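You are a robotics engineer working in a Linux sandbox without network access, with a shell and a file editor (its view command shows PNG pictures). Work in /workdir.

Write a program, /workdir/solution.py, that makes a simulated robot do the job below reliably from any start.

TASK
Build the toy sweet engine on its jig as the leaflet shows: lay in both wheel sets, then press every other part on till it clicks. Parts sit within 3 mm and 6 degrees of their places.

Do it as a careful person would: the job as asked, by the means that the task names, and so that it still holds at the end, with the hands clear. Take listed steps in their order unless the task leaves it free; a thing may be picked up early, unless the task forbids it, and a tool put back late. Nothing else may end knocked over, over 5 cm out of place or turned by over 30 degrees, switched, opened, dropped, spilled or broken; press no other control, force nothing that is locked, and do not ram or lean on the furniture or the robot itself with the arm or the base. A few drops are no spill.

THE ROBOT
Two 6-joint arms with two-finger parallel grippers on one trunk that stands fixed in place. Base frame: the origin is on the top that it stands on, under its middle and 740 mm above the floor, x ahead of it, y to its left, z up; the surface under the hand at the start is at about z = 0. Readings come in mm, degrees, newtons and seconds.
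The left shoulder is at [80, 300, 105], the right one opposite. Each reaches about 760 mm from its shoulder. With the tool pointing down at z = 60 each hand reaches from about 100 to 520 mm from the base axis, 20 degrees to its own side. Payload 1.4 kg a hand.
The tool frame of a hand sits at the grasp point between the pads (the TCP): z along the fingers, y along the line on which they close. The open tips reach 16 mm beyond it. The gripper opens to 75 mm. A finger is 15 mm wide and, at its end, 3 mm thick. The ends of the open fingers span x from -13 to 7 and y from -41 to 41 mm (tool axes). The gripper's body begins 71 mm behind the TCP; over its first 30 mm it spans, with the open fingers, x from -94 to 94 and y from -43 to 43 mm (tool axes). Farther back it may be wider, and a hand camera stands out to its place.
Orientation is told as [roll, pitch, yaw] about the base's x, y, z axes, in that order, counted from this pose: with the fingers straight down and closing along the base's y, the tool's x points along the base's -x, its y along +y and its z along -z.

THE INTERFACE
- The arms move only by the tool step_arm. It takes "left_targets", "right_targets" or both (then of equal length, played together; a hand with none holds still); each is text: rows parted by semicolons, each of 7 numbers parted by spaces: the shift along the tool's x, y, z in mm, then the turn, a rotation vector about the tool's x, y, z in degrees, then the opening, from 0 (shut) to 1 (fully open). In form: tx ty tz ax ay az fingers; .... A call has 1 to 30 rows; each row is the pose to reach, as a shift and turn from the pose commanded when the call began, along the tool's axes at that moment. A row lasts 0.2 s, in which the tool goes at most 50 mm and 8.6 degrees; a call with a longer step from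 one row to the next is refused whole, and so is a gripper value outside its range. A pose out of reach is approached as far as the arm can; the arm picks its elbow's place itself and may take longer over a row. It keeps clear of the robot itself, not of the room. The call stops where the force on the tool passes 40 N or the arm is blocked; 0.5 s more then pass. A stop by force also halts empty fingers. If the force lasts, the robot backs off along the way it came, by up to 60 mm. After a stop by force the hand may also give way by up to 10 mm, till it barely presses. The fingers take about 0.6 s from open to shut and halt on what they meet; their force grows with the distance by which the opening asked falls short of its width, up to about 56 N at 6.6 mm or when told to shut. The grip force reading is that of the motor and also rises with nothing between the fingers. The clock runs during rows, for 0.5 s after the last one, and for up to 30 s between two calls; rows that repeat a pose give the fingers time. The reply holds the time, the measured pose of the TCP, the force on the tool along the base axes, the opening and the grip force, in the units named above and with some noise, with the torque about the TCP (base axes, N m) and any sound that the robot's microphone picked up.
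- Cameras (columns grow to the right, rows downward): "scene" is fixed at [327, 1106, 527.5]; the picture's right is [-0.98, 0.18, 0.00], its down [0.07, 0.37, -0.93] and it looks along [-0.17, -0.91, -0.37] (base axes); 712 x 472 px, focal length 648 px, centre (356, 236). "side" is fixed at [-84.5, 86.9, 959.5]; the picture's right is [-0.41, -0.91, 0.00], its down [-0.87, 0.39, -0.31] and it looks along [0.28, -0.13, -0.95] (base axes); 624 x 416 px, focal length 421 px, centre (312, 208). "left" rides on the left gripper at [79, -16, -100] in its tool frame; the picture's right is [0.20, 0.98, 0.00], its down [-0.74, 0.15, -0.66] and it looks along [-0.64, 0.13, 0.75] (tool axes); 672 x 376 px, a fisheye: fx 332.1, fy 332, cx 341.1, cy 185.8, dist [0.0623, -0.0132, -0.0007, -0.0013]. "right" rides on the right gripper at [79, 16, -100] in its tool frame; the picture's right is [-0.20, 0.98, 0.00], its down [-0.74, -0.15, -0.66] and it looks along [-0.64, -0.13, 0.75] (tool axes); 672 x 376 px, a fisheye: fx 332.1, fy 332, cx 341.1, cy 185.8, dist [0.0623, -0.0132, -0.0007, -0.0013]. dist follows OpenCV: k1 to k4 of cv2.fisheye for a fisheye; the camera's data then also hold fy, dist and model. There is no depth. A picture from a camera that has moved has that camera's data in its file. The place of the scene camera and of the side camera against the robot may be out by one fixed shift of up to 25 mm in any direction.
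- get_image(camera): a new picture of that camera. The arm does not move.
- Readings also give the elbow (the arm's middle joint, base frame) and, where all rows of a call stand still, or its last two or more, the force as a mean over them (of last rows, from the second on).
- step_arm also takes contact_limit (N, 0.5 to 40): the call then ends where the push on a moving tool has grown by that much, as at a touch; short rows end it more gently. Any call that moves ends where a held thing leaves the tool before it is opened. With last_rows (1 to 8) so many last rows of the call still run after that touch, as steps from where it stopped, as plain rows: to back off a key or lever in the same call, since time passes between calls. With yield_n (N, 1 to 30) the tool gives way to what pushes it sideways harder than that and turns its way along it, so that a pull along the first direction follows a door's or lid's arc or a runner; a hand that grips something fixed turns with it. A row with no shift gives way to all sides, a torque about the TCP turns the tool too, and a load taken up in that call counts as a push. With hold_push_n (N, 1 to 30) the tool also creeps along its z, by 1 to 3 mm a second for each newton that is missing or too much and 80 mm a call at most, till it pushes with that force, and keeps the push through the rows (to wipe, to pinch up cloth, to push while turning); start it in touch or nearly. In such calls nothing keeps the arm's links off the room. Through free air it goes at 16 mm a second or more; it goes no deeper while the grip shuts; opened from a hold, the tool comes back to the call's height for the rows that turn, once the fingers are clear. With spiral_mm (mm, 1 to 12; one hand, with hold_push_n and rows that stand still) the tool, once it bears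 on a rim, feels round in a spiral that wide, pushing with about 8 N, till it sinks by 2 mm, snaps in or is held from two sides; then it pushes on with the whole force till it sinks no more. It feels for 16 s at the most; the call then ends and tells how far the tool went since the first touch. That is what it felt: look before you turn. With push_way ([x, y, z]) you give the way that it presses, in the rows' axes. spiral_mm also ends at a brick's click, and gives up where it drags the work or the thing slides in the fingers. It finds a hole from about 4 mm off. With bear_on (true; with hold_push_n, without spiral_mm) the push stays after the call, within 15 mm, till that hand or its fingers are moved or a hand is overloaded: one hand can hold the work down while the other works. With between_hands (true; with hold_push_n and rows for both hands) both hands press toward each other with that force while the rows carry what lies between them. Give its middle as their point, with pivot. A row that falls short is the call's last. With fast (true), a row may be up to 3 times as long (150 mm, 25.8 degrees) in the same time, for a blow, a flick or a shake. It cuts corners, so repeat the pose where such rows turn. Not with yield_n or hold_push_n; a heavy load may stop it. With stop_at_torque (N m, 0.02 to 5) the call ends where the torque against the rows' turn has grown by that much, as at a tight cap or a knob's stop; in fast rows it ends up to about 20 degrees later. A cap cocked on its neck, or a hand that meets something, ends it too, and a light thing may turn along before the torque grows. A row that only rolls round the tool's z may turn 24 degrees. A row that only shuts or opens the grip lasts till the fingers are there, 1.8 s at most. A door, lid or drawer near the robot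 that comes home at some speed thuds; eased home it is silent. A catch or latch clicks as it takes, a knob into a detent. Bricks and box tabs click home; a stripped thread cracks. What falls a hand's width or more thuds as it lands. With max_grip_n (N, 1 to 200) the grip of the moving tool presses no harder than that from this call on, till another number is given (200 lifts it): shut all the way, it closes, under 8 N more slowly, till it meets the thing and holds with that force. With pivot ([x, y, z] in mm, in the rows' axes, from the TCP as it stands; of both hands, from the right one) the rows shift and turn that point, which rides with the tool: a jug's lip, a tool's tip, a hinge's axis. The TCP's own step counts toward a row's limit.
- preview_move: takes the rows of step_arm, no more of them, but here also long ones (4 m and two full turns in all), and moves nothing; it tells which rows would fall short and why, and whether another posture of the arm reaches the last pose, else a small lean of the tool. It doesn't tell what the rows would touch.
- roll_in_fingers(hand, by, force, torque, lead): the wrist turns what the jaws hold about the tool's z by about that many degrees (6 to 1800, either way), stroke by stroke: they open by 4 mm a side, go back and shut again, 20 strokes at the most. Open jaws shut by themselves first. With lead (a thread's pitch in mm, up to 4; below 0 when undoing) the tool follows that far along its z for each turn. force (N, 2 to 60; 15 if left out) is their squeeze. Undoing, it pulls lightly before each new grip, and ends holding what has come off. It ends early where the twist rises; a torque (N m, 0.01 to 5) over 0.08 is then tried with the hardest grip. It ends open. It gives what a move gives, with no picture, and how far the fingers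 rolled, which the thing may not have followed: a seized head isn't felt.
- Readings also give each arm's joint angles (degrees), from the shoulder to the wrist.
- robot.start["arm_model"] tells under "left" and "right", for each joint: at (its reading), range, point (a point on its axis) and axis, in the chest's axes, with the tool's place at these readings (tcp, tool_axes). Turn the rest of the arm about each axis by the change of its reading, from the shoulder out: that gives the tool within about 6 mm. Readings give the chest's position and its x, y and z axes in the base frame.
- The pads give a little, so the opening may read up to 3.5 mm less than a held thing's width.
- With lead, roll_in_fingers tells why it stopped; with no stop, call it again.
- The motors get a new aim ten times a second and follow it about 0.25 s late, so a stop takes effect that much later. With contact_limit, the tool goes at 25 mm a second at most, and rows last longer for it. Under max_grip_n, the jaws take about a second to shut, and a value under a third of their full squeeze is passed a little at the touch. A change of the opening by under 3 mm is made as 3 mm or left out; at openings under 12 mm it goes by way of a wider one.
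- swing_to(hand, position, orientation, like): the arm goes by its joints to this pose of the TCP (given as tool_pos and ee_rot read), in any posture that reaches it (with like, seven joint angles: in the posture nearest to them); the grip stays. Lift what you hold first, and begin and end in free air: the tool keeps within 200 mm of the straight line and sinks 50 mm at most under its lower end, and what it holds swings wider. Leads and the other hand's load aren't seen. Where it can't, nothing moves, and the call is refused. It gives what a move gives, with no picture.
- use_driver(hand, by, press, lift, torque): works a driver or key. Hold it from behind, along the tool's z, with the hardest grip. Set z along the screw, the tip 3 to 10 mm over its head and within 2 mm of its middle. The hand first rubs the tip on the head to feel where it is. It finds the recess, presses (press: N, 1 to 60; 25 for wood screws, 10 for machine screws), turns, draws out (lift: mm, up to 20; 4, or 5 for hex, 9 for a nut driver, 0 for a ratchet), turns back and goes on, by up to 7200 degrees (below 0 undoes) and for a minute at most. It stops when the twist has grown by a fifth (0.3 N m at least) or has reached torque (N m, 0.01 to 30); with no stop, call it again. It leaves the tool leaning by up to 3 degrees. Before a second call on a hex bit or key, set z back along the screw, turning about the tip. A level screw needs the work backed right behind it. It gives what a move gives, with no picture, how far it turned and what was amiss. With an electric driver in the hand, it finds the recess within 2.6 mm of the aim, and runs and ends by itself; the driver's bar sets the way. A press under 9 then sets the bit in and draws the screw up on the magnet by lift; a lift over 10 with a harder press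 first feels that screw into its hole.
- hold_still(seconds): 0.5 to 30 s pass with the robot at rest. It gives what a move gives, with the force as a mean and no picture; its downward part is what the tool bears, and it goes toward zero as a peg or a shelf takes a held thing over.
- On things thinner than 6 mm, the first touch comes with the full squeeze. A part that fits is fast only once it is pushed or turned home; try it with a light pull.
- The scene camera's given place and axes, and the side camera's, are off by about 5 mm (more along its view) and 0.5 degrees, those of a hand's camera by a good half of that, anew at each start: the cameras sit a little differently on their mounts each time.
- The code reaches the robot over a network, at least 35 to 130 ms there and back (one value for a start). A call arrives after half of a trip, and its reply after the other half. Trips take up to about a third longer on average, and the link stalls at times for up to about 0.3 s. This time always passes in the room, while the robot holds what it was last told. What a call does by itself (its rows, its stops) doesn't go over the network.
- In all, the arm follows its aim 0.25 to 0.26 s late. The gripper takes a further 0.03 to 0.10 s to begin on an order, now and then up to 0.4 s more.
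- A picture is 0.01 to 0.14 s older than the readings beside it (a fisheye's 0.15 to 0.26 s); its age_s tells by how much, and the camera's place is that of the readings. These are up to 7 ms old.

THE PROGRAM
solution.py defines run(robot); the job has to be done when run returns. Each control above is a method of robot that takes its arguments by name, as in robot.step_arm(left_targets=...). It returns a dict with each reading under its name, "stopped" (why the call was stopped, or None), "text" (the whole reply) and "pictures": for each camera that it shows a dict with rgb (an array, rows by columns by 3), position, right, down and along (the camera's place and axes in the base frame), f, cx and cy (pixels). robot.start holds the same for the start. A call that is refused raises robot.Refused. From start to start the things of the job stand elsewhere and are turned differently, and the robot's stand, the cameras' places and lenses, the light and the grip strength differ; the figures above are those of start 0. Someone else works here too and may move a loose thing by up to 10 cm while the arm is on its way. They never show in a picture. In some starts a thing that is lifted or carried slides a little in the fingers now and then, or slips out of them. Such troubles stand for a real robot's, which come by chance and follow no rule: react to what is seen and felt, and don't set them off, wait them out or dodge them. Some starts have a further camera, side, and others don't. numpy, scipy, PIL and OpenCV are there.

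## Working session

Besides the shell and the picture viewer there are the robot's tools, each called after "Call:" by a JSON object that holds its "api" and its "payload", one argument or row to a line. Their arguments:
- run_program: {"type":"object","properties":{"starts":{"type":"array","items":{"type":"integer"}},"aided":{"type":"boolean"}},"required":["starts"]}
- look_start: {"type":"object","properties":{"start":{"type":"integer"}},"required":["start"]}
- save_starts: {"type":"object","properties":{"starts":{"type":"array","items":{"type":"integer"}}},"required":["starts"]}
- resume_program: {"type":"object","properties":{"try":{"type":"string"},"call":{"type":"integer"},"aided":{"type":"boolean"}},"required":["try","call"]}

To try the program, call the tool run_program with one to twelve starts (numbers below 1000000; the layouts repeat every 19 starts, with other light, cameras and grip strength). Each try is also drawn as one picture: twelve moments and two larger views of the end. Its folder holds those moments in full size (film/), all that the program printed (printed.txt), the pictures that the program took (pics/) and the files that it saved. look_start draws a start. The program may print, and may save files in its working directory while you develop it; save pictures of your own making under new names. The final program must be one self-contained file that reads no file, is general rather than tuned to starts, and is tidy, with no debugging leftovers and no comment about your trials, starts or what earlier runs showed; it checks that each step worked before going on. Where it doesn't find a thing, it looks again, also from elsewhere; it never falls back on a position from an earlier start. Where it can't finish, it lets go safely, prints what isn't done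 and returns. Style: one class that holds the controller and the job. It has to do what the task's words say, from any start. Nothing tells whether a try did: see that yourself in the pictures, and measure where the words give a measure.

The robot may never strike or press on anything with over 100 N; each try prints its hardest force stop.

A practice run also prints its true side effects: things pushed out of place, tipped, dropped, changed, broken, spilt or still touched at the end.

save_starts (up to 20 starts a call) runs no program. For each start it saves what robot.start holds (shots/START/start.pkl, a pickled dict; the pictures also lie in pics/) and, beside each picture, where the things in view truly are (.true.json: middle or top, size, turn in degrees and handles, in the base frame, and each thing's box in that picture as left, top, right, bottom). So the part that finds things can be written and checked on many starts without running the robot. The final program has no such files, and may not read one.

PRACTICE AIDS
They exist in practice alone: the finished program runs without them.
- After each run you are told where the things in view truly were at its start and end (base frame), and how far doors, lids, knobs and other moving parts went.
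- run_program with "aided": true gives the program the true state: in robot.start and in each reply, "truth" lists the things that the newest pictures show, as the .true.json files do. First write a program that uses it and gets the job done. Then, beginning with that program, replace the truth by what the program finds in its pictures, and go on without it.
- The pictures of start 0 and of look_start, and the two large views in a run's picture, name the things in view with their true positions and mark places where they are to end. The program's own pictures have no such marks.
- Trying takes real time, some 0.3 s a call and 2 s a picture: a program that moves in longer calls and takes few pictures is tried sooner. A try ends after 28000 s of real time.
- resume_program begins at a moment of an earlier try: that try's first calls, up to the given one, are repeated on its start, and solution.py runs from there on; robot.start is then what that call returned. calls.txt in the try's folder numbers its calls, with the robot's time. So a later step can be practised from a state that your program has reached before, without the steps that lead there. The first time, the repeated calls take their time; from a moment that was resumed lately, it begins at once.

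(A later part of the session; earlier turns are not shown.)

```bash
cd /workdir && cat src/c_vision.py src/d_space.py
```

```text
# ---------------------------------------------------------------- pictures

def project(lens, points):
    off_axis = np.hypot(points[..., 0], points[..., 1]) + 1e-9
    angle = np.arctan2(off_axis, points[..., 2])
    scale = angle * np.polyval([*lens["dist"][::-1], 1], np.minimum(angle, 1.3) ** 2) / off_axis
    return points[..., :2] * scale[..., None] * (lens["f"], lens["fy"]) + (lens["cx"], lens["cy"])


def rays(lens, pixels):
    flat = (pixels - (lens["cx"], lens["cy"])) / (lens["f"], lens["fy"])
    angle = radius = norm(flat, axis=-1, keepdims=True) + 1e-9
    for _ in range(5):
        angle = radius / np.polyval([*lens["dist"][::-1], 1], angle ** 2)
    return np.concatenate([flat * np.sin(angle) / radius, np.cos(angle)], -1)


def camera_pose(picture):
    u, _, v = np.linalg.svd(np.array([picture["right"], picture["down"], picture["along"]]).T)
    pose = shift(*picture["position"])
    pose[:3, :3] = u @ v
    return pose


def features(rgb, table):
    """Brightness and two chroma values, all relative to the table; shade changes only the first."""
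    red, green, blue = np.moveaxis(np.log((rgb + 12) / (table + 12)), -1, 0)
    return np.stack([(red + green + blue) / 3, 2 * (red - green), 2 * blue - red - green], -1)


PALETTE = features(TINTS, TINTS[TABLE])


def likeness():
    """How well each colour of a model (row) agrees with each label of a pixel (column)."""
    table = np.eye(len(TINTS))
    for colour, labels, credit in ((GREY, [TABLE, BLACK], 0.3), (BLACK, [GREY], 0.6), (WHITE, [GREY, TABLE, BLUE], 1),
                                   (SWEETS, range(GREY, WHITE), 1), (SWEETS, [TABLE], 0.5), (RED_HOLE, [RED, BLACK], 1),
                                   (ORANGE_HOLE, [ORANGE, YELLOW, RED, BLACK], 1), (GREEN_HOLE, [GREEN, BLACK], 1),
                                   (BLUE_HOLE, [BLUE, BLACK], 1), (GREEN, [BLACK], 0.4), (BLUE, [BLACK], 0.4)):
        table[colour, list(labels)] = credit
    return table


LIKENESS = likeness()


def table_colour(rgb, guess):
    """The table is the warmest of the pale surfaces; an earlier estimate gives its chroma at once."""
    pixels = cv2.blur(rgb, (5, 5))[::4, ::4].reshape(-1, 3)
    pixels = pixels[(pixels.min(1) > 50) & (pixels.max(1) < np.minimum(1.75 * pixels.min(1), 250))]
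    if guess is None:
        warmth = pixels[:, 0] / pixels[:, 2]
        guess = np.median(pixels[warmth > np.percentile(warmth, 75)], 0)
    for _ in range(3):
        alike = pixels[norm(features(pixels, guess)[:, 1:], axis=1) < 0.1]
        if len(alike) > 300:
            guess = np.median(alike, 0)
    return guess


def prepare(picture, guess):
    """What the fits need of a picture: colour features, linear light and a label for each pixel."""
    rgb = picture["rgb"].astype(np.float32)
    table = table_colour(rgb, guess)
    smooth = cv2.GaussianBlur(rgb, (0, 0), 0.7)
    hue, saturation, value = cv2.split(cv2.cvtColor((smooth + 4) * TINTS[TABLE] / table, cv2.COLOR_RGB2HSV))
    vivid = np.array([RED, ORANGE, YELLOW, GREEN, BLUE, RED])[np.digitize(hue, (14, 38, 75, 180, 290))]
    labels = np.where(value < 68, BLACK, GREY)
    soft = features(cv2.GaussianBlur(rgb, (0, 0), 1.5), table)
    bare = (np.abs(soft[..., 1]) < 0.08) & (np.abs(soft[..., 2]) < 0.09) & (soft[..., 0] > -0.55)
    labels[bare] = TABLE
    labels = np.where((saturation > 0.4) & (saturation * value > 17), vivid, labels).astype(np.uint8)
    return Record(lens=picture, table=table, features=features(smooth, table), light=(rgb / 140) ** 2.2 * 64,
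                  labels=labels, size=np.array(labels.shape[::-1]))


def cast(items, directions):
    """Depth, colour and number of the first item on each ray. Items are (shape, pose in the camera)."""
    depth, colour = np.full(len(directions), np.inf), np.full(len(directions), TABLE)
    owner = np.full(len(directions), -1)
    for number, (model, pose) in enumerate(items):
        eye, local = -pose[:3, 3] @ pose[:3, :3], directions @ pose[:3, :3]
        middles = model.middles - eye
        near = (middles ** 2).sum(1) - (local @ middles.T) ** 2 < model.radii ** 2
        for k in np.flatnonzero(near.any(0)):
            rows, planes = np.flatnonzero(near[:, k]), model.planes[k]
            slope = local[rows] @ planes[:, :3].T + 1e-12
            reach = -(planes[:, :3] @ eye + planes[:, 3]) / slope
            enter, leave = np.where(slope < 0, reach, -np.inf).max(1), np.where(slope > 0, reach, np.inf).min(1)
            hit = (enter > 0) & (enter < leave) & (enter < depth[rows])
            depth[rows[hit]], colour[rows[hit]], owner[rows[hit]] = enter[hit], model.colours[k], number
    return depth, colour, owner


def outline(view, item, others):
    """The visible edge samples of an item, with the colours expected on both sides."""
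    model, pose = item
    sight = -pose[:3, 3] @ pose[:3, :3] - model.points
    a, b = [(normals * sight).sum(1) for normals in model.normals]
    rows = np.flatnonzero((a * b < 0) | (model.sharp & (a > 0) & (b > 0)))
    points = carry(pose, model.points[rows])
    pixels = project(view.lens, points)
    inside = (pixels > 3).all(1) & (pixels < view.size - 4).all(1) & (points[:, 2] > 10)
    rows, points, pixels = rows[inside], points[inside], pixels[inside]
    along = 10 * (project(view.lens, points + 0.1 * model.spans[rows] @ pose[:3, :3].T) - pixels)
    length, distance = norm(along, axis=1) + 1e-9, norm(points, axis=1)
    across = along[:, ::-1] * (1, -1) / length[:, None]
    directions = rays(view.lens, np.vstack([pixels, pixels - 1.2 * across, pixels + 1.2 * across]))
    depth, colour, owner = [x.reshape(3, -1) for x in cast([item, *others], directions)]
    seen = (depth[0] > distance - 0.35) & (owner[1:] == 0).any(0) & ~((owner[1:] > 0) & (depth[1:] < distance - 4)).any(0)
    return Record(points=model.points[rows[seen]], across=across[seen], sides=colour[1:, seen],
                  weight=np.minimum(length[seen] / 3, 1.5), plain=(colour[1] == colour[2])[seen])


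def profiles(image, pixels, across, steps):
    along = across[:, ::-1] * (-1, 1)
    spots = [(pixels + k * along)[:, None] + steps[:, None] * across[:, None] for k in (-1, 0, 1)]
    return sum(cv2.remap(image, s.astype(np.float32), None, cv2.INTER_CUBIC, borderMode=cv2.BORDER_REPLICATE) for s in spots) / 3


def find_edges(view, edge, pixels, reach):
    """For each sample: how far off the picture's edge is, in pixels, and how sure that is (0 to 1)."""
    steps = np.arange(-reach - 2.5, reach + 2.6, 0.5)
    colours, light = profiles(view.features, pixels, edge.across, steps), profiles(view.light, pixels, edge.across, steps)
    change, slope, steps = colours[:, 6:] - colours[:, :-6], norm(light[:, 4:-2] - light[:, 2:-4], axis=2), steps[3:-3]
    before, after = PALETTE[edge.sides]
    contrast = (after - before) / np.maximum(norm(after - before, axis=1), 0.1)[:, None] ** 2
    merit = np.einsum("nsk,nk->ns", change, contrast)
    merit = np.where(edge.plain[:, None], np.clip(np.abs(change[..., 0]) / 0.25, 0, 1.5), merit.clip(0, 1) + 0.1 * merit.clip(0, 2))
    merit /= 1 + np.minimum(((colours[:, :-6, 1:] - before[:, None, 1:]) ** 2).sum(2),
                            ((colours[:, 6:, 1:] - after[:, None, 1:]) ** 2).sum(2)) / 0.36
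    rows = np.arange(len(pixels))
    best = (merit * np.exp(-0.5 * (steps / (1.2 * reach)) ** 2))[:, 2:-2].argmax(1) + 2
    nearby = np.clip(best[:, None] + np.arange(-3, 4), 1, len(steps) - 2)
    top = nearby[rows, slope[rows[:, None], nearby].argmax(1)]
    left, middle, right = (slope[rows, top + k] for k in (-1, 0, 1))
    peak = (middle >= left) & (middle >= right)
    offset = steps[top] + peak * 0.25 * (left - right) / np.minimum(left - 2 * middle + right, -1e-3)
    strength = middle / 12 / (light[rows, top + 3].mean(1).clip(1) / 64) ** 0.55
    return offset, np.clip((merit[rows, best] - 0.25) / 0.35, 0, 1) * np.where(peak, 1, 0.2) * strength.clip(0, 1) ** 2


def align(view, items, others, spread, reach):
    """Moves the items onto the picture's edges, as far as their joint covariance lets them.

    Steps are twists about each item's centre. Gives the new items and, for each, the
    information matrix and gradient of its edges and the share of them that were found in place."""
    starts = [pose @ shift(*model.centre) for model, pose in items]
    step, stiffness = np.zeros((len(items), 6)), inv(spread)
    reaches = [r for r in (24, 16, 10, 6) if r < 1.5 * reach] + [4, 3, 2]
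    for number, reach in enumerate(reaches):
        if number == 0 or reach in (10, 4, 2):
            edges = [outline(view, item, items[:k] + items[k + 1:] + others) for k, item in enumerate(items)]
        terms = []
        for (model, pose), edge in zip(items, edges):
            if len(edge.points) == 0:
                terms.append((np.zeros((0, 6)), np.zeros(0), np.zeros(0)))
                continue
            pixels = project(view.lens, carry(pose, edge.points + 0.01 * np.eye(4, 3, -1)[:, None]))
            gradient = ((pixels[1:] - pixels[0]) * edge.across).sum(2).T / 0.01
            offset, sure = find_edges(view, edge, pixels[0], reach)
            jacobian = np.c_[gradient, np.radians(np.cross(edge.points - model.centre, gradient))]
            terms.append((jacobian, offset, sure * edge.weight * np.where(edge.plain, 0.5 * (reach < 5), 1)))
        change = np.zeros_like(step)
        for scale in (0.6, 0.6, 0.4, 0.25, 0.25):
            weights = [w / (1 + ((r - j @ c) / (scale * reach)) ** 2) / (0.75 * reach ** 2) for (j, r, w), c in zip(terms, change)]
            information = [j.T @ (j * w[:, None]) for (j, _, _), w in zip(terms, weights)]
            pull = np.array([j.T @ (w * r) for (j, r, _), w in zip(terms, weights)])
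            change = np.linalg.solve(block_diag(*information) + stiffness, pull.ravel() - stiffness @ step.ravel()).reshape(-1, 6)
        step += change
        items = [(model, start @ twist(s) @ shift(*-model.centre)) for (model, _), start, s in zip(items, starts, step)]
    fits = []
    for edge, (j, r, w), h, g, c in zip(edges, terms, information, pull, change):
        length = (edge.weight * np.where(edge.plain, 0.15, 1)).sum()
        found = (w * np.where(edge.plain, 0.3, 1) * np.exp(-0.5 * (r - j @ c) ** 2)).sum()
        fits.append(Record(information=h, gradient=g - h @ c, length=length, found=found / (length + 1e-6)))
    return items, fits


def window_round(view, middle, radius, count=700):
    """Rays and labels of pixels that cover a ball given in the camera frame, and the share inside the picture."""
    grid = lattice(*[np.linspace(-1, 1, round((count * 4 / np.pi) ** 0.5))] * 2)
    side = np.cross(middle, (0, 1, 0.01))
    axes = np.array([side / norm(side), np.cross(middle, side) / norm(np.cross(middle, side))])
    points = middle + radius * grid[norm(grid, axis=1) <= 1] @ axes
    pixels = np.rint(project(view.lens, points)).astype(int)
    inside = (pixels >= 0).all(1) & (pixels < view.size).all(1) & (points[:, 2] > 10)
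    labels = view.labels[pixels[:, 1].clip(0, view.size[1] - 1), pixels[:, 0].clip(0, view.size[0] - 1)]
    return Record(rays=points / norm(points, axis=1, keepdims=True), labels=labels, inside=inside)


def overlap(patch, item, behind):
    """How well an item explains the colours of a patch, and the share of it that is in sight.
    behind is what cast gives there for all else that is known."""
    depth, colour, owner = cast([item], patch.rays)
    shown = (depth < behind[0]) & patch.inside
    stray = (patch.labels >= BLACK) & (behind[1] < BLACK) & ~shown & patch.inside
    agreeing = LIKENESS[colour, patch.labels] * shown
    return agreeing.sum() / max(shown.sum() + stray.sum(), 1), shown.sum() / max((owner == 0).sum(), 1)


def silhouettes(view, items, margin):
    """A mask of the pixels on or near the items."""
    mask = np.zeros(view.labels.shape, np.uint8)
    for model, pose in items:
        points = carry(pose, model.points)
        if points[:, 2].max() > 10:
            for corners in model.solids:
                middles = (corners[:, None] + corners[None, ::max(1, len(corners) // 8)]).reshape(-1, 3) / 2
                points = carry(pose, np.vstack([corners, middles]))
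                if (points[:, 2] > 1).sum() > 2:
                    cv2.fillConvexPoly(mask, cv2.convexHull(np.rint(project(view.lens, points[points[:, 2] > 1])).astype(np.int32)), 1)
    return cv2.dilate(mask, np.ones((2 * margin + 1,) * 2, np.uint8)) > 0


def on_level(camera, direction, height):
    """Where a ray of the camera meets a level plane."""
    direction = camera[:3, :3] @ direction
    return camera[:3, 3] + direction * (height - camera[2, 3]) / min(direction[2], -0.01)


def colour_seeds(view, camera, kind, hidden):
    """Directions of the blobs on the table that have a part's colour and roughly its size."""
    mask = cv2.morphologyEx(((view.labels == kind.colour) & ~hidden).astype(np.uint8), cv2.MORPH_OPEN, np.ones((3, 3)))
    _, _, stats, centroids = cv2.connectedComponentsWithStats(mask)
    coloured = rays(view.lens, np.argwhere(mask[::2, ::2])[:, ::-1] * 2.0)
    height, seeds = carry(kind.faces[0], kind.key)[2], []
    for area, direction in zip(stats[1:, cv2.CC_STAT_AREA], rays(view.lens, centroids[1:])):
        place = on_level(camera, direction, height)
        distance = norm(place - camera[:3, 3])
        angle = kind.key_radius / distance
        filling = area / (np.pi * (angle * view.lens["f"]) ** 2)
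        if distance > 600 or not (-30 < place[0] < 580 and abs(place[1]) < 620 and 0.03 < filling < 1.5):
            continue
        for _ in range(4):
            middle = coloured[coloured @ direction > np.cos(1.35 * angle)].sum(0) + 1e-6 * direction
            direction = middle / norm(middle)
        if all(direction @ other < np.cos(0.3 * angle) for other in seeds):
            seeds.append(direction)
    return seeds


def rough_poses(view, camera, kind, direction, others):
    """The best few resting poses (merit, face, pose) of a part for a blob, judged by colours alone."""
    eye, height = inv(camera), carry(kind.faces[0], kind.key)[2]
    radius = 1.2 * norm(kind.shape.corners - kind.key, axis=1).max()
    patch = window_round(view, carry(eye, on_level(camera, direction, height)), radius, 900)
    behind = cast(others, patch.rays)
    found = []
    for number, face in enumerate(kind.faces):
        key, poses, merits = carry(face, kind.key), [], []
        for yaw in range(0, 360 // (kind.order if abs(face[2, 2]) > 0.99 else 1), 12 if radius > 60 else 20):
            pose = shift(*on_level(camera, direction, key[2])) @ turn("z", yaw) @ shift(*-key) @ face
            depth, colour, _ = cast([(kind.shape, eye @ pose)], patch.rays)
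            mine = (colour == kind.colour) & (depth < behind[0]) & patch.inside
            if mine.sum() > 15:
                pose = shift(*on_level(camera, direction, key[2]) - on_level(camera, patch.rays[mine].mean(0), key[2])) @ pose
            poses.append(pose)
            merits.append(overlap(patch, (kind.shape, eye @ pose), behind)[0])
        peaks = (merits >= np.roll(merits, 1)) & (merits >= np.roll(merits, -1))
        found += [(merits[k], number, poses[k]) for k in np.flatnonzero(peaks)]
    return sorted(found, key=lambda entry: -entry[0])[:6]


# ---------------------------------------------------------------- free space and holds

MAP_CORNER, MAP_CELL, MAP_SIZE = np.array([-160.0, -720.0]), 2.0, (420, 720)
VOXEL_LEVELS = np.r_[3, 10:100:10, 100:281:20]
VOXELS = lattice(MAP_CORNER[0] + 5 + 10 * np.arange(MAP_SIZE[0] // 5), MAP_CORNER[1] + 5 + 10 * np.arange(MAP_SIZE[1] // 5), VOXEL_LEVELS)
# The robot's own mast and the feet of its arms, with their heights.
OWN_BODY = [disc(BLACK, "z", (0, 0), 50, (0, 60))[1], disc(BLACK, "z", (0, 0), 32, (0, 900))[1],
            *[disc(BLACK, "z", (60, 300 * s), 55, (0, 160))[1] for s in BOTH],
            *[lattice((15, 105), (200 * s, 400 * s), (0, 22)) for s in BOTH]]
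FINGER_MARGINS, BODY_MARGINS = (2, 4, 8, 14), (6, 12, 20, 32)
CROWDING = np.array([1000, 3, 1, 0.3, 0])


def map_cells(points):
    return ((points[..., :2] - MAP_CORNER) / MAP_CELL).astype(int).clip(0, np.array(MAP_SIZE) - 1)


def ceilings(heights, solids):
    """For each margin, the height above which a point keeps that margin from everything on the table."""
    heights = np.kron(heights, np.ones((5, 5))).astype(np.float32)
    for corners in sorted(solids, key=lambda c: c[:, 2].max()):
        layer = np.zeros_like(heights)
        outline_cells = np.rint(((corners[:, 1::-1] - MAP_CORNER[::-1]) / MAP_CELL - 0.5) * 16).astype(np.int32)
        cv2.fillConvexPoly(layer, cv2.convexHull(outline_cells), float(corners[:, 2].max()), shift=4)
        heights = np.maximum(heights, layer)
    heights[heights <= 0] = -100
    grown, reached = {}, 0
    for margin in sorted(FINGER_MARGINS + BODY_MARGINS):
        size = 2 * round((margin - reached) / MAP_CELL) + 1
        heights, reached = cv2.dilate(heights, cv2.getStructuringElement(cv2.MORPH_ELLIPSE, (size, size))), margin
        grown[margin] = heights + margin
    return grown


def crowding(space, poses, points, margins):
    """What it costs to have these points of the hand so near to other things."""
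    costs = []
    for start in range(0, len(poses), 4000):
        placed = carry(poses[start:start + 4000], points)
        cells = map_cells(placed)
        cells = cells[..., 0] * MAP_SIZE[1] + cells[..., 1]
        costs.append(CROWDING[sum((placed[..., 2] > space[margin].take(cells)).all(1) for margin in margins)])
    return np.concatenate(costs) if costs else np.zeros(0)


def holds_of(kind):
    """All ways to hold a part: the tool's pose in the part's frame, the width held and the opening for it."""
    holds = []
    for rank, (axis, width, height, depth) in enumerate(kind.grips):
        for yaw in (0, 180) if axis == "y" else (90, 270):
            for tilt in range(-180, 180, 5):
                pose = shift(z=height) @ turn("z", yaw) @ turn("y", tilt) @ DOWN @ shift(-1, 0, depth - 16)
                holds.append(Record(pose=pose, width=width, gap=min(width + 16, 75), rank=rank))
    return holds


def tilt_of(tool):
    return np.degrees(np.arccos(np.clip(-tool[..., 2, 2], -1, 1)))


def setting_down(kind, face, hold):
    """The part's pose when a hold leaves it on a face, how far it then leans, and the cost of being so near the table."""
    tool = face @ hold.pose
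    if abs(tool[2, 1]) > 0.05 or tilt_of(tool) > 62:
        return None
    fingers, body = hand_points(hold.gap)
    for lean in (0, 4, 8, 12):
        pose = tool @ turn("y", lean * np.sign(-tool[2, 0])) @ inv(hold.pose)
        pose = shift(*-carry(pose, kind.shape.centre)[:2], -carry(pose, kind.shape.corners)[:, 2].min()) @ pose
        room = carry(pose @ hold.pose, body)[:, 2].min()
        if room > 8 and carry(pose @ hold.pose, fingers)[:, 2].min() > 1.2:
            return Record(pose=pose, lean=lean, cost=0.15 * lean + 0.1 * max(0, 18 - room) + 0.01 * tilt_of(tool))
    return None


def symmetries(kind, pose):
    """Turns of a part that change nothing about how it stands."""
    return turn("z", np.arange(0, 360, 360 // kind.order) if abs(pose[2, 2]) > 0.95 else np.zeros(1))
```

```bash
cd /workdir && cat src/e_belief.py
```

```text
# ---------------------------------------------------------------- the controller

# Spreads of a pose (three shifts, three turns), in the axes of what it rests on.
ANYWHERE = (25, 25, 0.3, 0.3, 0.3, 20)
NUDGED = (3, 3, 0.3, 0.3, 0.3, 6)
IN_THE_JIG = (0.5, 0.7, 0.3, 0.1, 0.1, 0.6)
SEATED = (0.25, 0.25, 0.3, 0.3, 0.2, 0.3)
MODEL_ERROR = np.square([0.12, 0.12, 0.12, 0.15, 0.15, 0.15])
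BELIEVED = 0.5
PULSE_SCATTER = np.array([0.06, 0.22, 0.22, 0.12, 0.18, 0.12])
REGRASP_COST = 4


class EngineBuilder:
    """Keeps the estimate of arms and parts, moves the arms and does the job."""

    def __init__(self, robot):
        self.robot = robot
        ends = np.cumsum([36] * len(HANDS) + [6] * len(SHAPES))
        self.block = {name: slice(end - (36 if name in HANDS else 6), end) for name, end in zip([*HANDS, *SHAPES], ends)}
        means, spreads = (np.concatenate(column) for column in zip(*ARM_ERRORS.values()))
        self.state = np.r_[means, means, np.zeros(6 * len(SHAPES))]
        self.covariance = np.diag(np.r_[spreads, spreads, np.ones(6 * len(SHAPES))] ** 2)
        self.things, self.arms, self.views = {}, {}, []
        self.votes = np.zeros((3, len(VOXELS)), bool)
        for hand in HANDS:
            tool = self.tool_reading(robot.start, hand)
            q = backward(inv(shoulder(hand)) @ tool)
            self.arms[hand] = Record(q=q, aim=q, lag=np.zeros(6), friction=FRICTION.copy(), opening=1.0, table=None,
                                     gap=robot.start[hand + "_finger_gap"],
                                     mount=inv(tool) @ camera_pose(robot.start["pictures"][hand]))

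    # ------------------------------------------------------------ where things are

    @staticmethod
    def tool_reading(reply, hand):
        roll, pitch, yaw = reply[hand + "_ee_rot"]
        return shift(*reply[hand + "_tool_pos"]) @ turn("z", yaw) @ turn("y", pitch) @ turn("x", roll) @ DOWN

    def errors(self, hand, state=None):
        values = (self.state if state is None else state)[..., self.block[hand]]
        return Record(**{name: values[..., 6 * k:6 * k + 6] for k, name in enumerate(ARM_ERRORS)})

    def tool(self, hand, state=None, q=None):
        """The tool's true pose at the present or at given joint readings."""
        arm, error = self.arms[hand], self.errors(hand, state)
        q = arm.q if q is None else q
        true = q + error.offset + error.flex * gravity_torque(q) + error.play * arm.lag + error.wander
        return shoulder(hand) @ twist(error.stand) @ forward(true)

    def camera(self, hand, state=None):
        return self.tool(hand, state) @ self.arms[hand].mount @ twist(self.errors(hand, state).camera)

    def joints_for(self, hand, tool):
        """The joint readings at which the tool truly has a pose; for many poses, without the arm's flex."""
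        error = self.errors(hand)
        q = backward(inv(shoulder(hand) @ twist(error.stand)) @ tool) - error.offset
        if tool.ndim == 2:
            q = q - error.play * self.arms[hand].lag - error.wander
            q = q - error.flex * gravity_torque(q)
        return q

    def frame(self, name, state=None):
        """The pose of a thing, a hand, a finger (hand, side) or the table (None)."""
        state = self.state if state is None else state
        if name is None:
            return np.eye(4)
        if name in HANDS:
            return self.tool(name, state)
        if isinstance(name, tuple):
            return self.tool(name[0], state) @ shift(y=name[1] * self.arms[name[0]].gap / 2)
        thing = self.things[name]
        return self.frame(thing.parent, state) @ thing.anchor @ twist(state[..., self.block[name]]) @ thing.rest

    def place(self, name, parent, local, spread, face=0):
        """Starts the estimate of a thing afresh, at a pose relative to what it rests on."""
        anchor, block = shift(*carry(local, SHAPES[name].centre)), self.block[name]
        self.things[name] = Record(parent=parent, anchor=anchor, rest=inv(anchor) @ local, face=face, merit=BELIEVED, doubts=0)
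        self.state[block], self.covariance[block], self.covariance[:, block] = 0, 0, 0
        self.loosen(name, spread)

    def loosen(self, name, spread):
        self.covariance[self.block[name], self.block[name]] += np.diag(np.square(spread))

    def probes(self):
        """The state, followed by copies that each differ a little in one entry."""
        return self.state + 1e-3 * np.eye(len(self.state) + 1, len(self.state), -1)

    def hand_over(self, name, parent, spread):
        """Lets a thing ride on another parent from now on, keeping what is known of it."""
        probes, block, face = self.probes(), self.block[name], self.things[name].face
        local = inv(self.frame(parent, probes)) @ self.frame(name, probes)
        covariance = self.covariance.copy()
        self.place(name, parent, local[0], spread, face)
        jacobian, thing = np.eye(len(self.state)), self.things[name]
        jacobian[block] = untwist(inv(thing.anchor) @ local[1:] @ inv(thing.rest)).T / 1e-3
        self.covariance = jacobian @ covariance @ jacobian.T
        self.loosen(name, spread)

    def note_joints(self, hand, q, passed=()):
        """Takes in new joint readings: the links trail in their play, and the small errors wander."""
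        arm, first = self.arms[hand], self.block[hand].start + 6 * list(ARM_ERRORS).index("wander")
        link = arm.q + PLAY * arm.lag
        for motor in [*passed, q]:
            link = np.clip(link, motor - PLAY, motor + PLAY)
        lag, kept, block = (link - q) / PLAY, np.exp(-np.abs(q - arm.q) / 6), slice(first, first + 6)
        self.state[block] *= kept
        self.covariance[block] *= kept[:, None]
        self.covariance[:, block] *= kept
        fresh = np.square(ARM_ERRORS["wander"][1]) * (1 - kept ** 2) + (0.15 * PLAY * (lag - arm.lag)) ** 2
        self.covariance[block, block] += np.diag(fresh)
        arm.q, arm.lag = q, lag

    # ------------------------------------------------------------ seeing

    def sight(self, hand, names):
        """Things as (shape, pose in the hand's camera), and how their poses change with the state."""
        probes = self.probes()
        eye, items, rows = inv(self.camera(hand, probes)), [], []
        for name in names:
            model, poses = FINGERS[name[1]] if isinstance(name, tuple) else SHAPES[name], eye @ self.frame(name, probes)
            items.append((model, poses[0]))
            centred = poses @ shift(*model.centre)
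            rows.append(untwist(inv(centred[0]) @ centred[1:]).T / 1e-3)
        return items, np.vstack(rows)

    def scenery(self, hand, without=()):
        """All that is known, as items in the hand's camera."""
        eye = inv(self.camera(hand))
        items = [(SHAPES[name], eye @ self.frame(name)) for name, thing in self.things.items()
                 if name not in without and not thing.doubts]
        items += [(FINGERS[side], eye @ self.frame((hand, side))) for side in BOTH if (hand, side) not in without]
        return items + [(RAIL, eye @ self.tool(hand))]

    def fit(self, view, names, reach=None, without=()):
        """Fits things to a picture without believing it yet."""
        items, jacobian = self.sight(view.hand, names)
        spread = jacobian @ self.covariance @ jacobian.T + np.diag(np.tile(MODEL_ERROR, len(names)))
        if reach is None:
            sizes = np.sqrt(np.diag(spread)).reshape(-1, 2, 3).max(2)
            reach = max(2.5 * view.lens["f"] * (size[0] + np.radians(size[1]) * model.radius) / norm(carry(pose, model.centre))
                        for size, (model, pose) in zip(sizes, items))
        others = self.scenery(view.hand, [*names, *without])
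        items, fits = align(view, items, others, spread, reach)
        for k, ((model, pose), fit) in enumerate(zip(items, fits)):
            patch = window_round(view, carry(pose, model.centre), 1.15 * model.radius)
            fit.overlap, fit.shown = overlap(patch, items[k], cast(items[:k] + items[k + 1:] + others, patch.rays))
            fit.pose, fit.merit = pose, fit.overlap * np.sqrt(fit.found)
        return dict(zip(names, fits))

    def absorb(self, hand, fits):
        """The filter's update with fitted poses."""
        prior, noise = self.state.copy(), np.diag(np.tile(MODEL_ERROR, len(fits)))
        information = block_diag(*[fit.information for fit in fits.values()])
        gradient = np.concatenate([fit.gradient for fit in fits.values()])
        for _ in range(3):
            items, jacobian = self.sight(hand, list(fits))
            apart = np.concatenate([untwist(shift(*-model.centre) @ inv(fit.pose) @ pose @ shift(*model.centre))
                                    for fit, (model, pose) in zip(fits.values(), items)]) + jacobian @ (prior - self.state)
            spread = jacobian @ self.covariance @ jacobian.T + noise
            gain = self.covariance @ jacobian.T @ inv(np.eye(len(noise)) + information @ spread)
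            self.state = prior + gain @ (gradient - information @ apart)
        self.covariance -= gain @ information @ jacobian @ self.covariance
        self.covariance = (self.covariance + self.covariance.T) / 2

    def track(self, view):
        """Updates the known things in view; gives the fits of all that were tried."""
        eye, names = inv(self.camera(view.hand)), []
        for name in self.things:
            middle = carry(eye @ self.frame(name), SHAPES[name].centre)
            distance = norm(middle)
            margin = view.lens["f"] * SHAPES[name].radius / distance * 0.6
            if distance < 520 and middle[2] > 0 and np.all(np.abs(project(view.lens, middle) - view.size / 2) < view.size / 2 + margin):
                names.append(name)
        if not names:
            return {}
        fits = self.fit(view, names)
        good = [name for name, fit in fits.items() if fit.merit > 0.4 and fit.length > 8]
        if good:
            self.absorb(view.hand, fits if len(good) == len(names) else self.fit(view, good))
        for name, fit in fits.items():
            thing = self.things[name]
            if fit.shown > 0.55 and fit.length > 12:
                thing.doubts = 0 if name in good else thing.doubts + 1
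                thing.merit += 0.5 * (fit.merit - thing.merit)
        return fits

    def guess(self, name, face, pose):
        """Assumes a thing at a pose on the table; the chassis brings its jig along."""
        self.place(name, None, pose, ANYWHERE, face)
        if name == "chassis":
            self.place("jig", "chassis", np.eye(4), IN_THE_JIG)
        return [name, "jig"] if name == "chassis" else [name]

    def spot(self, view, name, tracked, around=None):
        """Searches a picture for a thing, and believes a find that fits better than the present estimate."""
        kind, camera, own = KINDS[name], self.camera(view.hand), [name, "jig"] if name == "chassis" else [name]
        others = self.scenery(view.hand, own)
        hidden = silhouettes(view, [item for item in others if item[0] is not JIG], 3)
        saved, best = (self.state, self.covariance, self.things), None
        for direction in colour_seeds(view, camera, kind, hidden):
            if around is not None and norm(on_level(camera, direction, 10)[:2] - around[:2]) > 150:
                continue
            candidates = rough_poses(view, camera, kind, direction, others)
            for rough, face, pose in candidates:
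                if rough < max(0.35, 0.75 * candidates[0][0]):
                    break
                self.state, self.covariance, self.things = (copy.copy(entry) for entry in saved)
                fits = self.fit(view, self.guess(name, face, pose), 14 if kind.shape.radius > 50 else 8)
                merit = np.mean([fit.merit for fit in fits.values()])
                if fits[name].shown > 0.6 and merit > BELIEVED and (best is None or merit > best.merit):
                    best = Record(merit=merit, face=face, pose=pose, fits=fits)
        self.state, self.covariance, self.things = saved
        if best is None:
            return
        old = self.things.get(name)
        if old is not None:
            fit = tracked.get(name)
            if best.merit < (fit.merit if fit is not None and fit.shown > 0.55 else old.merit * (old.doubts == 0)) + 0.04:
                return
        if old is None or old.parent is not None or not self.recognise(view, name, best):
            self.guess(name, best.face, best.pose)
            self.absorb(view.hand, best.fits)
        self.things[name].merit, self.things[name].doubts = best.merit, 0

    def recognise(self, view, name, find):
        """Takes a find as a sighting of the unmoved thing if the present uncertainty allows that."""
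        (item,), jacobian = self.sight(view.hand, [name])
        spread = jacobian @ self.covariance @ jacobian.T + np.diag([1.0, 1, 1, 9, 9, 9])
        centre = shift(*SHAPES[name].centre)
        for symmetry in symmetries(KINDS[name], self.frame(name)):
            apart = untwist(inv(item[1] @ symmetry @ centre) @ find.fits[name].pose @ centre)
            if find.face == self.things[name].face and apart @ inv(spread) @ apart < 20:
                self.things[name].rest = self.things[name].rest @ symmetry
                self.absorb(view.hand, find.fits)
                return True
        return False

    def look(self, hand, wanted=(), around=None, fingers=False):
        """Takes a picture with a hand's camera, follows the known things and searches for the wanted ones."""
        arm, picture = self.arms[hand], self.robot.get_image(camera=hand)["pictures"][hand]
        self.note_joints(hand, backward(inv(shoulder(hand)) @ camera_pose(picture) @ inv(arm.mount)))
        view = prepare(picture, arm.table)
        view.hand, arm.table = hand, view.table
        if fingers:
            self.absorb(hand, self.fit(view, [(hand, side) for side in BOTH]))
        view.fits = self.track(view)
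        for name in wanted:
            self.spot(view, name, view.fits, around)
        return view

    def carve(self, view):
        """Space through which the bare table shows is free; other unexplained pixels speak for an obstacle."""
        points = carry(inv(self.camera(view.hand)), VOXELS)
        rows = np.flatnonzero(points[:, 2] > 20)
        pixels = np.rint(project(view.lens, points[rows])).astype(int)
        inside = (pixels >= 0).all(1) & (pixels < view.size).all(1)
        rows, (u, v) = rows[inside], pixels[inside].T
        scenery, size = self.scenery(view.hand), 5 * view.lens["f"] / norm(points[rows], axis=1)
        own, known = silhouettes(view, scenery[-3:], 12), silhouettes(view, scenery[:-3], 6)
        bare = (view.labels == TABLE) & ~own
        depth = [cv2.distanceTransform(mask.astype(np.uint8), cv2.DIST_L2, 3)[v, u] for mask in (bare, bare | known, bare | known | own)]
        self.votes[:, rows] |= [depth[0] > size, (depth[1] > size) & ~own[v, u], depth[2] < size]

    def free_space(self, without=()):
        """The ceilings over all that stands on the table, but for the named and the held things."""
        free, explained, blocked = self.votes.reshape(3, MAP_SIZE[0] // 5, MAP_SIZE[1] // 5, -1)
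        free = free | (explained & ~blocked)
        heights = np.where(free.any(2), VOXEL_LEVELS[free.argmax(2)] - 3, VOXEL_LEVELS[-1]).astype(np.float32)
        x, y = np.moveaxis(VOXELS.reshape(*free.shape, 3)[:, :, 0, :2], -1, 0)
        heights[(x < 90) | ((x < 150) & (np.abs(np.abs(y) - 300) < 130)) | (np.hypot(x, y) < 125)] = 0
        solids = [carry(self.frame(name), corners) for name, thing in self.things.items()
                  if name not in without and thing.parent not in HANDS for corners in SHAPES[name].solids]
        return ceilings(heights, OWN_BODY + solids)
```

```bash
cd /workdir && cat src/f_motion.py src/g_plan.py src/h_job.py
```

```text
    # ------------------------------------------------------------ moving

    def rows(self, hand, aims):
        """Rows that take the commanded pose through joint postures."""
        arm = self.arms[hand]
        steps = untwist(inv(forward(arm.aim)) @ forward(np.array(aims)))
        return ";".join(" ".join(f"{value:.3f}" for value in (*step, arm.opening)) for step in steps)

    @staticmethod
    def subdivide(start, postures, length, angle):
        """Postures along straight lines in joint space, no farther apart than given."""
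        path = []
        for q in postures:
            step = untwist(inv(forward(start)) @ forward(start + (q - start) * 0.05)) * 20
            count = int(max(norm(step[:3]) / length, norm(step[3:]) / angle)) + 1
            path += list(start + (q - start) * (np.arange(count)[:, None] + 1) / count)
            start = q
        return path

    def send(self, hand, aims, loaded=False, **options):
        """Commands postures, one row each. Unless the hand is loaded, the readings then correct the
        estimate of the joints' friction and of where the command stands."""
        arm, aims = self.arms[hand], self.subdivide(self.arms[hand].aim, aims, 36, 7)
        while True:
            batch, aims = aims[:30], aims[30:]
            reply = self.robot.step_arm(**{hand + "_targets": self.rows(hand, batch)}, **options)
            q, passed = backward(inv(shoulder(hand)) @ self.tool_reading(reply, hand)), [arm.q]
            reply["cut"] = bool(reply["stopped"]) or any("reach" in key for key in reply)
            for aim in batch:
                passed.append(np.clip(passed[-1], aim - arm.friction, aim + arm.friction))
            if reply["cut"] or "hold_push_n" in options:
                arm.aim, passed = q, []
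            elif loaded:
                arm.aim, passed = batch[-1], []
            else:
                moved, surplus = passed[-1] - arm.q, q - passed[-1]
                arm.aim = batch[-1] + surplus - 0.5 * np.clip(surplus, -0.4, 0.4)
                arm.friction = np.clip(arm.friction - 0.1 * (np.abs(moved) > 2) * np.sign(moved) * np.clip(surplus, -0.4, 0.4),
                                       0.4 * FRICTION, 2 * FRICTION)
                passed = [p + surplus for p in passed[1:] if np.abs(moved).max() > 2]
            arm.gap = reply[hand + "_finger_gap"]
            self.note_joints(hand, q, passed)
            if reply["cut"] or not aims:
                return reply

    def glide(self, hand, postures, speed=30, **options):
        """Moves through postures at so many mm a row, commanding each joint ahead by its friction."""
        arm = self.arms[hand]
        path = np.array(self.subdivide(arm.q, postures, speed, speed / 5))
        lead, aims = np.clip((arm.aim - arm.q) / arm.friction, -1, 1), []
        for q, step in zip(path, np.diff(path, axis=0, prepend=[arm.q])):
            lead = np.clip(lead + step / 0.12, -1, 1)
            aims.append(q + arm.friction * lead)
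        return self.send(hand, aims + aims[-1:], **options)

    def set_gap(self, hand, gap, **options):
        self.arms[hand].opening = float(np.clip(gap / 75, 0, 1))
        return self.send(hand, [self.arms[hand].aim] * 2, loaded=True, **options)

    def allowed(self, hand, postures):
        """Whether the robot would follow these postures; it knows its own body best."""
        path = self.subdivide(self.arms[hand].aim, postures, 50, 12)
        path = [path[k] for k in np.unique(np.linspace(0, len(path) - 1, 28).round().astype(int))]
        try:
            return "fall short" not in self.robot.preview_move(**{hand + "_targets": self.rows(hand, path)})["text"]
        except self.robot.Refused:
            return False

    def held(self, hand):
        return [name for name, thing in self.things.items() if thing.parent == hand]

    def travel(self, hand, goal, space=None, then=()):
        """Goes to a posture over everything on the table; the postures to follow must be allowed too."""
        arm, error = self.arms[hand], self.errors(hand)
        space, stand = space or self.free_space(), shoulder(hand) @ twist(error.stand)
        points = np.vstack([*hand_points(max(arm.gap, 75 * arm.opening)),
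                            *[carry(inv(self.tool(hand)) @ self.frame(name), SHAPES[name].points[::25]) for name in self.held(hand)]])
        ends, routes = np.array([arm.q, goal]), []
        heights = (stand @ forward(ends))[:, 2, 3]
        for level, inward in [(level, inward) for level in (0, 70, 100, 135, 175, 230) for inward in (0, 70)]:
            vias = raised(ends, np.maximum(level - heights, 0), inward * (norm(forward(ends)[:, :2, 3], axis=1) > 270))
            route = [*vias.clip(JOINT_LOW + 1, JOINT_HIGH - 1), goal]
            poses = stand @ forward(np.array(self.subdivide(arm.q, route, 12, 4)) + error.offset)
            hazard = crowding(space, poses, points, BODY_MARGINS) + 1000 * (carry(poses, points)[..., 2].min(1) < 5)
            away = np.min([norm(poses[:, :2, 3] - poses[k, :2, 3], axis=1) for k in (0, -1)], 0) > 12
            routes.append((np.where(away, hazard, np.minimum(hazard, 3)).sum() + 0.12 * len(poses), route))
        for cost, route in sorted(routes, key=lambda entry: entry[0])[:3]:
            if cost < 1000 and self.allowed(hand, [*route, *then]):
                return not self.glide(hand, route)["cut"]
        return False

    def park(self, hand):
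        posture = np.array([25 * SIDE[hand], -25, 85, 85, 0, 0.0])
        if np.abs(self.arms[hand].q - posture).max() > 6 and not self.travel(hand, posture):
            self.glide(hand, [raised(self.arms[hand].q, np.array(120.0), 40).clip(JOINT_LOW + 1, JOINT_HIGH - 1), posture], 20)

    def settle(self, hand, target, weights, tolerance, tries=6):
        """Brings the tool to target(), error weighted in the table's axes, with short pulses on as few joints as will do."""
        arm, boost = self.arms[hand], np.zeros(6)
        for attempt in range(tries + 1):
            tool, goal = self.tool(hand), target()
            level = shift(*goal[:3, 3])
            error = untwist(inv(level) @ goal @ inv(tool) @ level) * weights
            if norm(error) < tolerance or attempt == tries:
                break
            jacobian = np.array([untwist(inv(level) @ self.tool(hand, q=arm.q + step) @ inv(tool) @ level)
                                 for step in 0.01 * np.eye(6)]).T / 0.01 * np.array(weights)[:, None]
            scatter = (norm(jacobian, axis=0) * PULSE_SCATTER) ** 2
            options = []
            for chosen in lattice(*[(0, 1)] * 6)[1:]:
                step = np.linalg.solve((jacobian * chosen).T @ (jacobian * chosen) + 0.01 * np.eye(6), (jacobian * chosen).T @ error)
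                options.append((norm(error - jacobian @ step) ** 2 + scatter @ chosen, step))
            step = min(options, key=lambda entry: entry[0])[1]
            way, before = np.sign(step) * (np.abs(step) > 0.01), arm.q
            step = step + self.errors(hand).play * (arm.lag + way) * np.abs(way) * (np.abs(step) > 0.15)
            centre = arm.q + step
            self.send(hand, [centre + way * (arm.friction + boost)] * 2 + [centre])
            boost = np.where((way != 0) & ((arm.q - before) * way < 0.4 * np.abs(step)), boost + 0.1, 0)
        return norm(error)

    # ------------------------------------------------------------ planning

    def pose_costs(self, hand, tools, gap, space):
        """What it costs to have the tool at these poses, by the room for the hand and for the joints."""
        q = self.joints_for(hand, tools)
        room, costs = slack(q), np.full(len(tools), np.inf)
        rows = np.flatnonzero((room > 4) & (norm(forward(q)[:, :2, 3], axis=1) > 140))
        fingers, body = hand_points(gap)
        costs[rows] = (2 * np.exp((4 - room[rows]) / 5) + crowding(space, tools[rows], fingers, FINGER_MARGINS)
                       + crowding(space, tools[rows], body, BODY_MARGINS))
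        return np.where(costs < 1000, costs, np.inf)

    def staging_spots(self, radius, space):
        """Places on the table where a part has room, the roomiest first and none close to another."""
        spots = lattice(np.arange(130, 421, 10), np.arange(-520, 361, 10))
        bare = (space[FINGER_MARGINS[0]] < 0).astype(np.uint8)
        room = MAP_CELL * cv2.distanceTransform(bare, cv2.DIST_L2, 3)[tuple(map_cells(spots).T)]
        chosen = []
        for k in np.argsort(-room):
            if room[k] > radius + 12 and all(norm(spots[k] - spots[j]) > 42 for j in chosen):
                chosen.append(k)
        return spots[chosen], 1.5 * np.exp((radius + 12 - room[chosen]) / 15)

    def plan(self, name, avoid):
        """The first move of the cheapest way to the seat: a hand, a hold, and where that takes the part.

        Each hold is a node; holds are linked by the poses on the table at which one leaves the part and
        another takes it. avoid lists (hand, tool pose) that have not worked."""
        kind, thing, space = PARTS[name], self.things[name], self.free_space([name])
        holds, start = holds_of(kind), self.frame(name)
        faces = sorted({0, thing.face} | ({1} if kind.faces[thing.face][2, 2] < -0.9 else set()))
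        rests = {face: [setting_down(kind, kind.faces[face], hold) for hold in holds] for face in faces}

        def costs(hand, poses, hold):
            tools = poses @ hold.pose
            result = self.pose_costs(hand, tools, hold.gap, space)
            for bad in [pose for who, pose in avoid if who == hand]:
                result += 6 * ((norm(tools[:, :3, 3] - bad[:3, 3], axis=1) < 30) & (tools[:, :3, 0] @ bad[:3, 0] > 0.95))
            return result

        nodes = [(hand, k) for hand in HANDS for k in range(len(holds))]
        starts, seats = start @ symmetries(kind, start), self.frame("chassis") @ kind.seat @ symmetries(kind, np.eye(4))
        taking, finishing = np.full((len(nodes), len(starts)), np.inf), np.full((len(nodes), len(seats)), np.inf)
        for row, (hand, k) in enumerate(nodes):
            rest, tilt = rests[thing.face][k], tilt_of(holds[k].pose)
            if rest and not rest.lean:
                taking[row] = rest.cost + costs(hand, starts, holds[k])
            if tilt < 41:
                finishing[row] = 0.08 * tilt + holds[k].rank + costs(hand, seats, holds[k])
        onward, goals = finishing.min(1), [(None, seats[k]) for k in finishing.argmin(1)]
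        if (taking.min(1) + onward).min() > REGRASP_COST:
            spots, crowded = self.staging_spots(kind.shape.radius, space)
            places = (shift(*spots.T)[:, None] @ turn("z", np.arange(0, 360, 15))).reshape(-1, 4, 4)
            stages = {face: np.full((len(nodes), len(places)), np.inf, np.float32) for face in faces}
            for face in faces:
                for row, (hand, k) in enumerate(nodes):
                    turning = sum(rests[other][k] is not None for other in faces) > 1
                    if rests[face][k] and (turning or k % 3 == 0 or np.isfinite(onward[row])):
                        stages[face][row] = (rests[face][k].cost + np.repeat(crowded, 24) / 2
                                             + costs(hand, places @ rests[face][k].pose, holds[k]))
            for face in faces * 4:
                level = np.array([rests[face][k] is not None and not rests[face][k].lean for _, k in nodes])
                remaining = (stages[face][level] + onward[level, None]).min(0, initial=np.inf)
                order = len(symmetries(kind, kind.faces[face]))
                remaining = np.tile(remaining.reshape(len(spots), order, 24 // order).min(1), order).ravel()
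                totals = stages[face] + remaining + REGRASP_COST
                for row in np.flatnonzero(totals.min(1, initial=np.inf) < onward):
                    best = totals[row].argmin()
                    onward[row], goals[row] = totals[row, best], (face, places[best] @ rests[face][nodes[row][1]].pose)
        totals = taking + onward[:, None]
        if not np.isfinite(totals.min()):
            return None
        row, variant = np.unravel_index(totals.argmin(), totals.shape)
        thing.rest = thing.rest @ inv(start) @ starts[variant]
        return Record(hand=nodes[row][0], hold=holds[nodes[row][1]], face=goals[row][0], pose=goals[row][1], cost=totals.min())

    def viewpoints(self, hand, target, distance, space):
        """Postures that show a point well, each with its cost and the camera's bearing."""
        mount = self.arms[hand].mount
        sight = np.array([-np.sin(np.radians(24)), -mount[1, 3] / distance, np.cos(np.radians(24))])
        yaw, pitch, roll = lattice(np.arange(0, 360, 15), (-30, -15, 0, 15), (-25, 0, 25)).T
        tools = shift(*target) @ turn("z", yaw) @ turn("y", pitch) @ turn("x", roll) @ DOWN @ shift(*-(mount[:3, 3] + distance * sight))
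        costs = self.pose_costs(hand, tools, 75, space) + 0.02 * tilt_of(tools) + crowding(space, tools, hand_points(75)[0], BODY_MARGINS)
        return self.joints_for(hand, tools), costs, yaw

    def inspect(self, hand, target, count, wanted=(), distance=200, until=lambda: False):
        """Looks at a point from several sides; gives the number of pictures taken."""
        self.park(HANDS[1 - HANDS.index(hand)])
        space, taken = self.free_space(), 0
        postures, costs, bearings = self.viewpoints(hand, target, distance, space)
        costs += 0.004 * np.abs(postures - self.arms[hand].q).max(1)
        for _ in range(count + 2):
            best = costs.argmin()
            if taken == count or costs[best] > 100 or (taken and until()):
                break
            if self.travel(hand, postures[best], space):
                self.carve(self.look(hand, wanted, target))
                taken += 1
            costs += 4 * np.exp(-((bearings - bearings[best] + 180) % 360 - 180) ** 2 / 50 ** 2)
        return taken

    def survey(self):
        """Sweeps both cameras over the table from high up, finds the parts and maps what else stands there."""
        sweeps = []
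        for hand in HANDS:
            arm, side = self.arms[hand], SIDE[hand]
            self.park(HANDS[1 - HANDS.index(hand)])
            self.park(hand)
            arm.opening = 0.1
            for azimuth, roll in ((-70, 1), (-35, 1), (0, 1), (35, 1), (0, -1), (-40, -1), (-75, -1), (-110, -1)):
                posture = np.array([side * (azimuth + 35) if roll > 0 else side * (azimuth + 10), -12, 97, 84, side * roll * 27, -side * roll * 88])
                if self.allowed(hand, [posture]) and not self.glide(hand, [posture])["cut"]:
                    wanted = [name for name in KINDS if name not in self.things or self.things[name].parent is None]
                    sweeps.append((self.look(hand, wanted), copy.copy(arm)))
            self.glide(hand, [np.array([25 * side, -25, 85, 85, 0, 0.0])])
        return sweeps

    def map_table(self, sweeps):
        """Carves the free space anew from earlier pictures, with the calibration as it now stands."""
        arms, self.votes[:] = dict(self.arms), False
        for view, arm in sweeps:
            self.arms[view.hand] = arm
            self.carve(view)
        self.arms = arms

    # ------------------------------------------------------------ the job

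    def begin(self):
        """Calibrates the cameras against the fingers, surveys the table and calibrates the arms at the jig."""
        for hand in HANDS:
            self.look(hand, fingers=True)
            self.glide(hand, [raised(self.arms[hand].q, np.array(50.0), 90), np.array([25 * SIDE[hand], -25, 85, 85, 0, 0.0])])
        sweeps = self.survey()
        self.map_table(sweeps)
        return sweeps


def run(robot):
    EngineBuilder(robot).begin()
```

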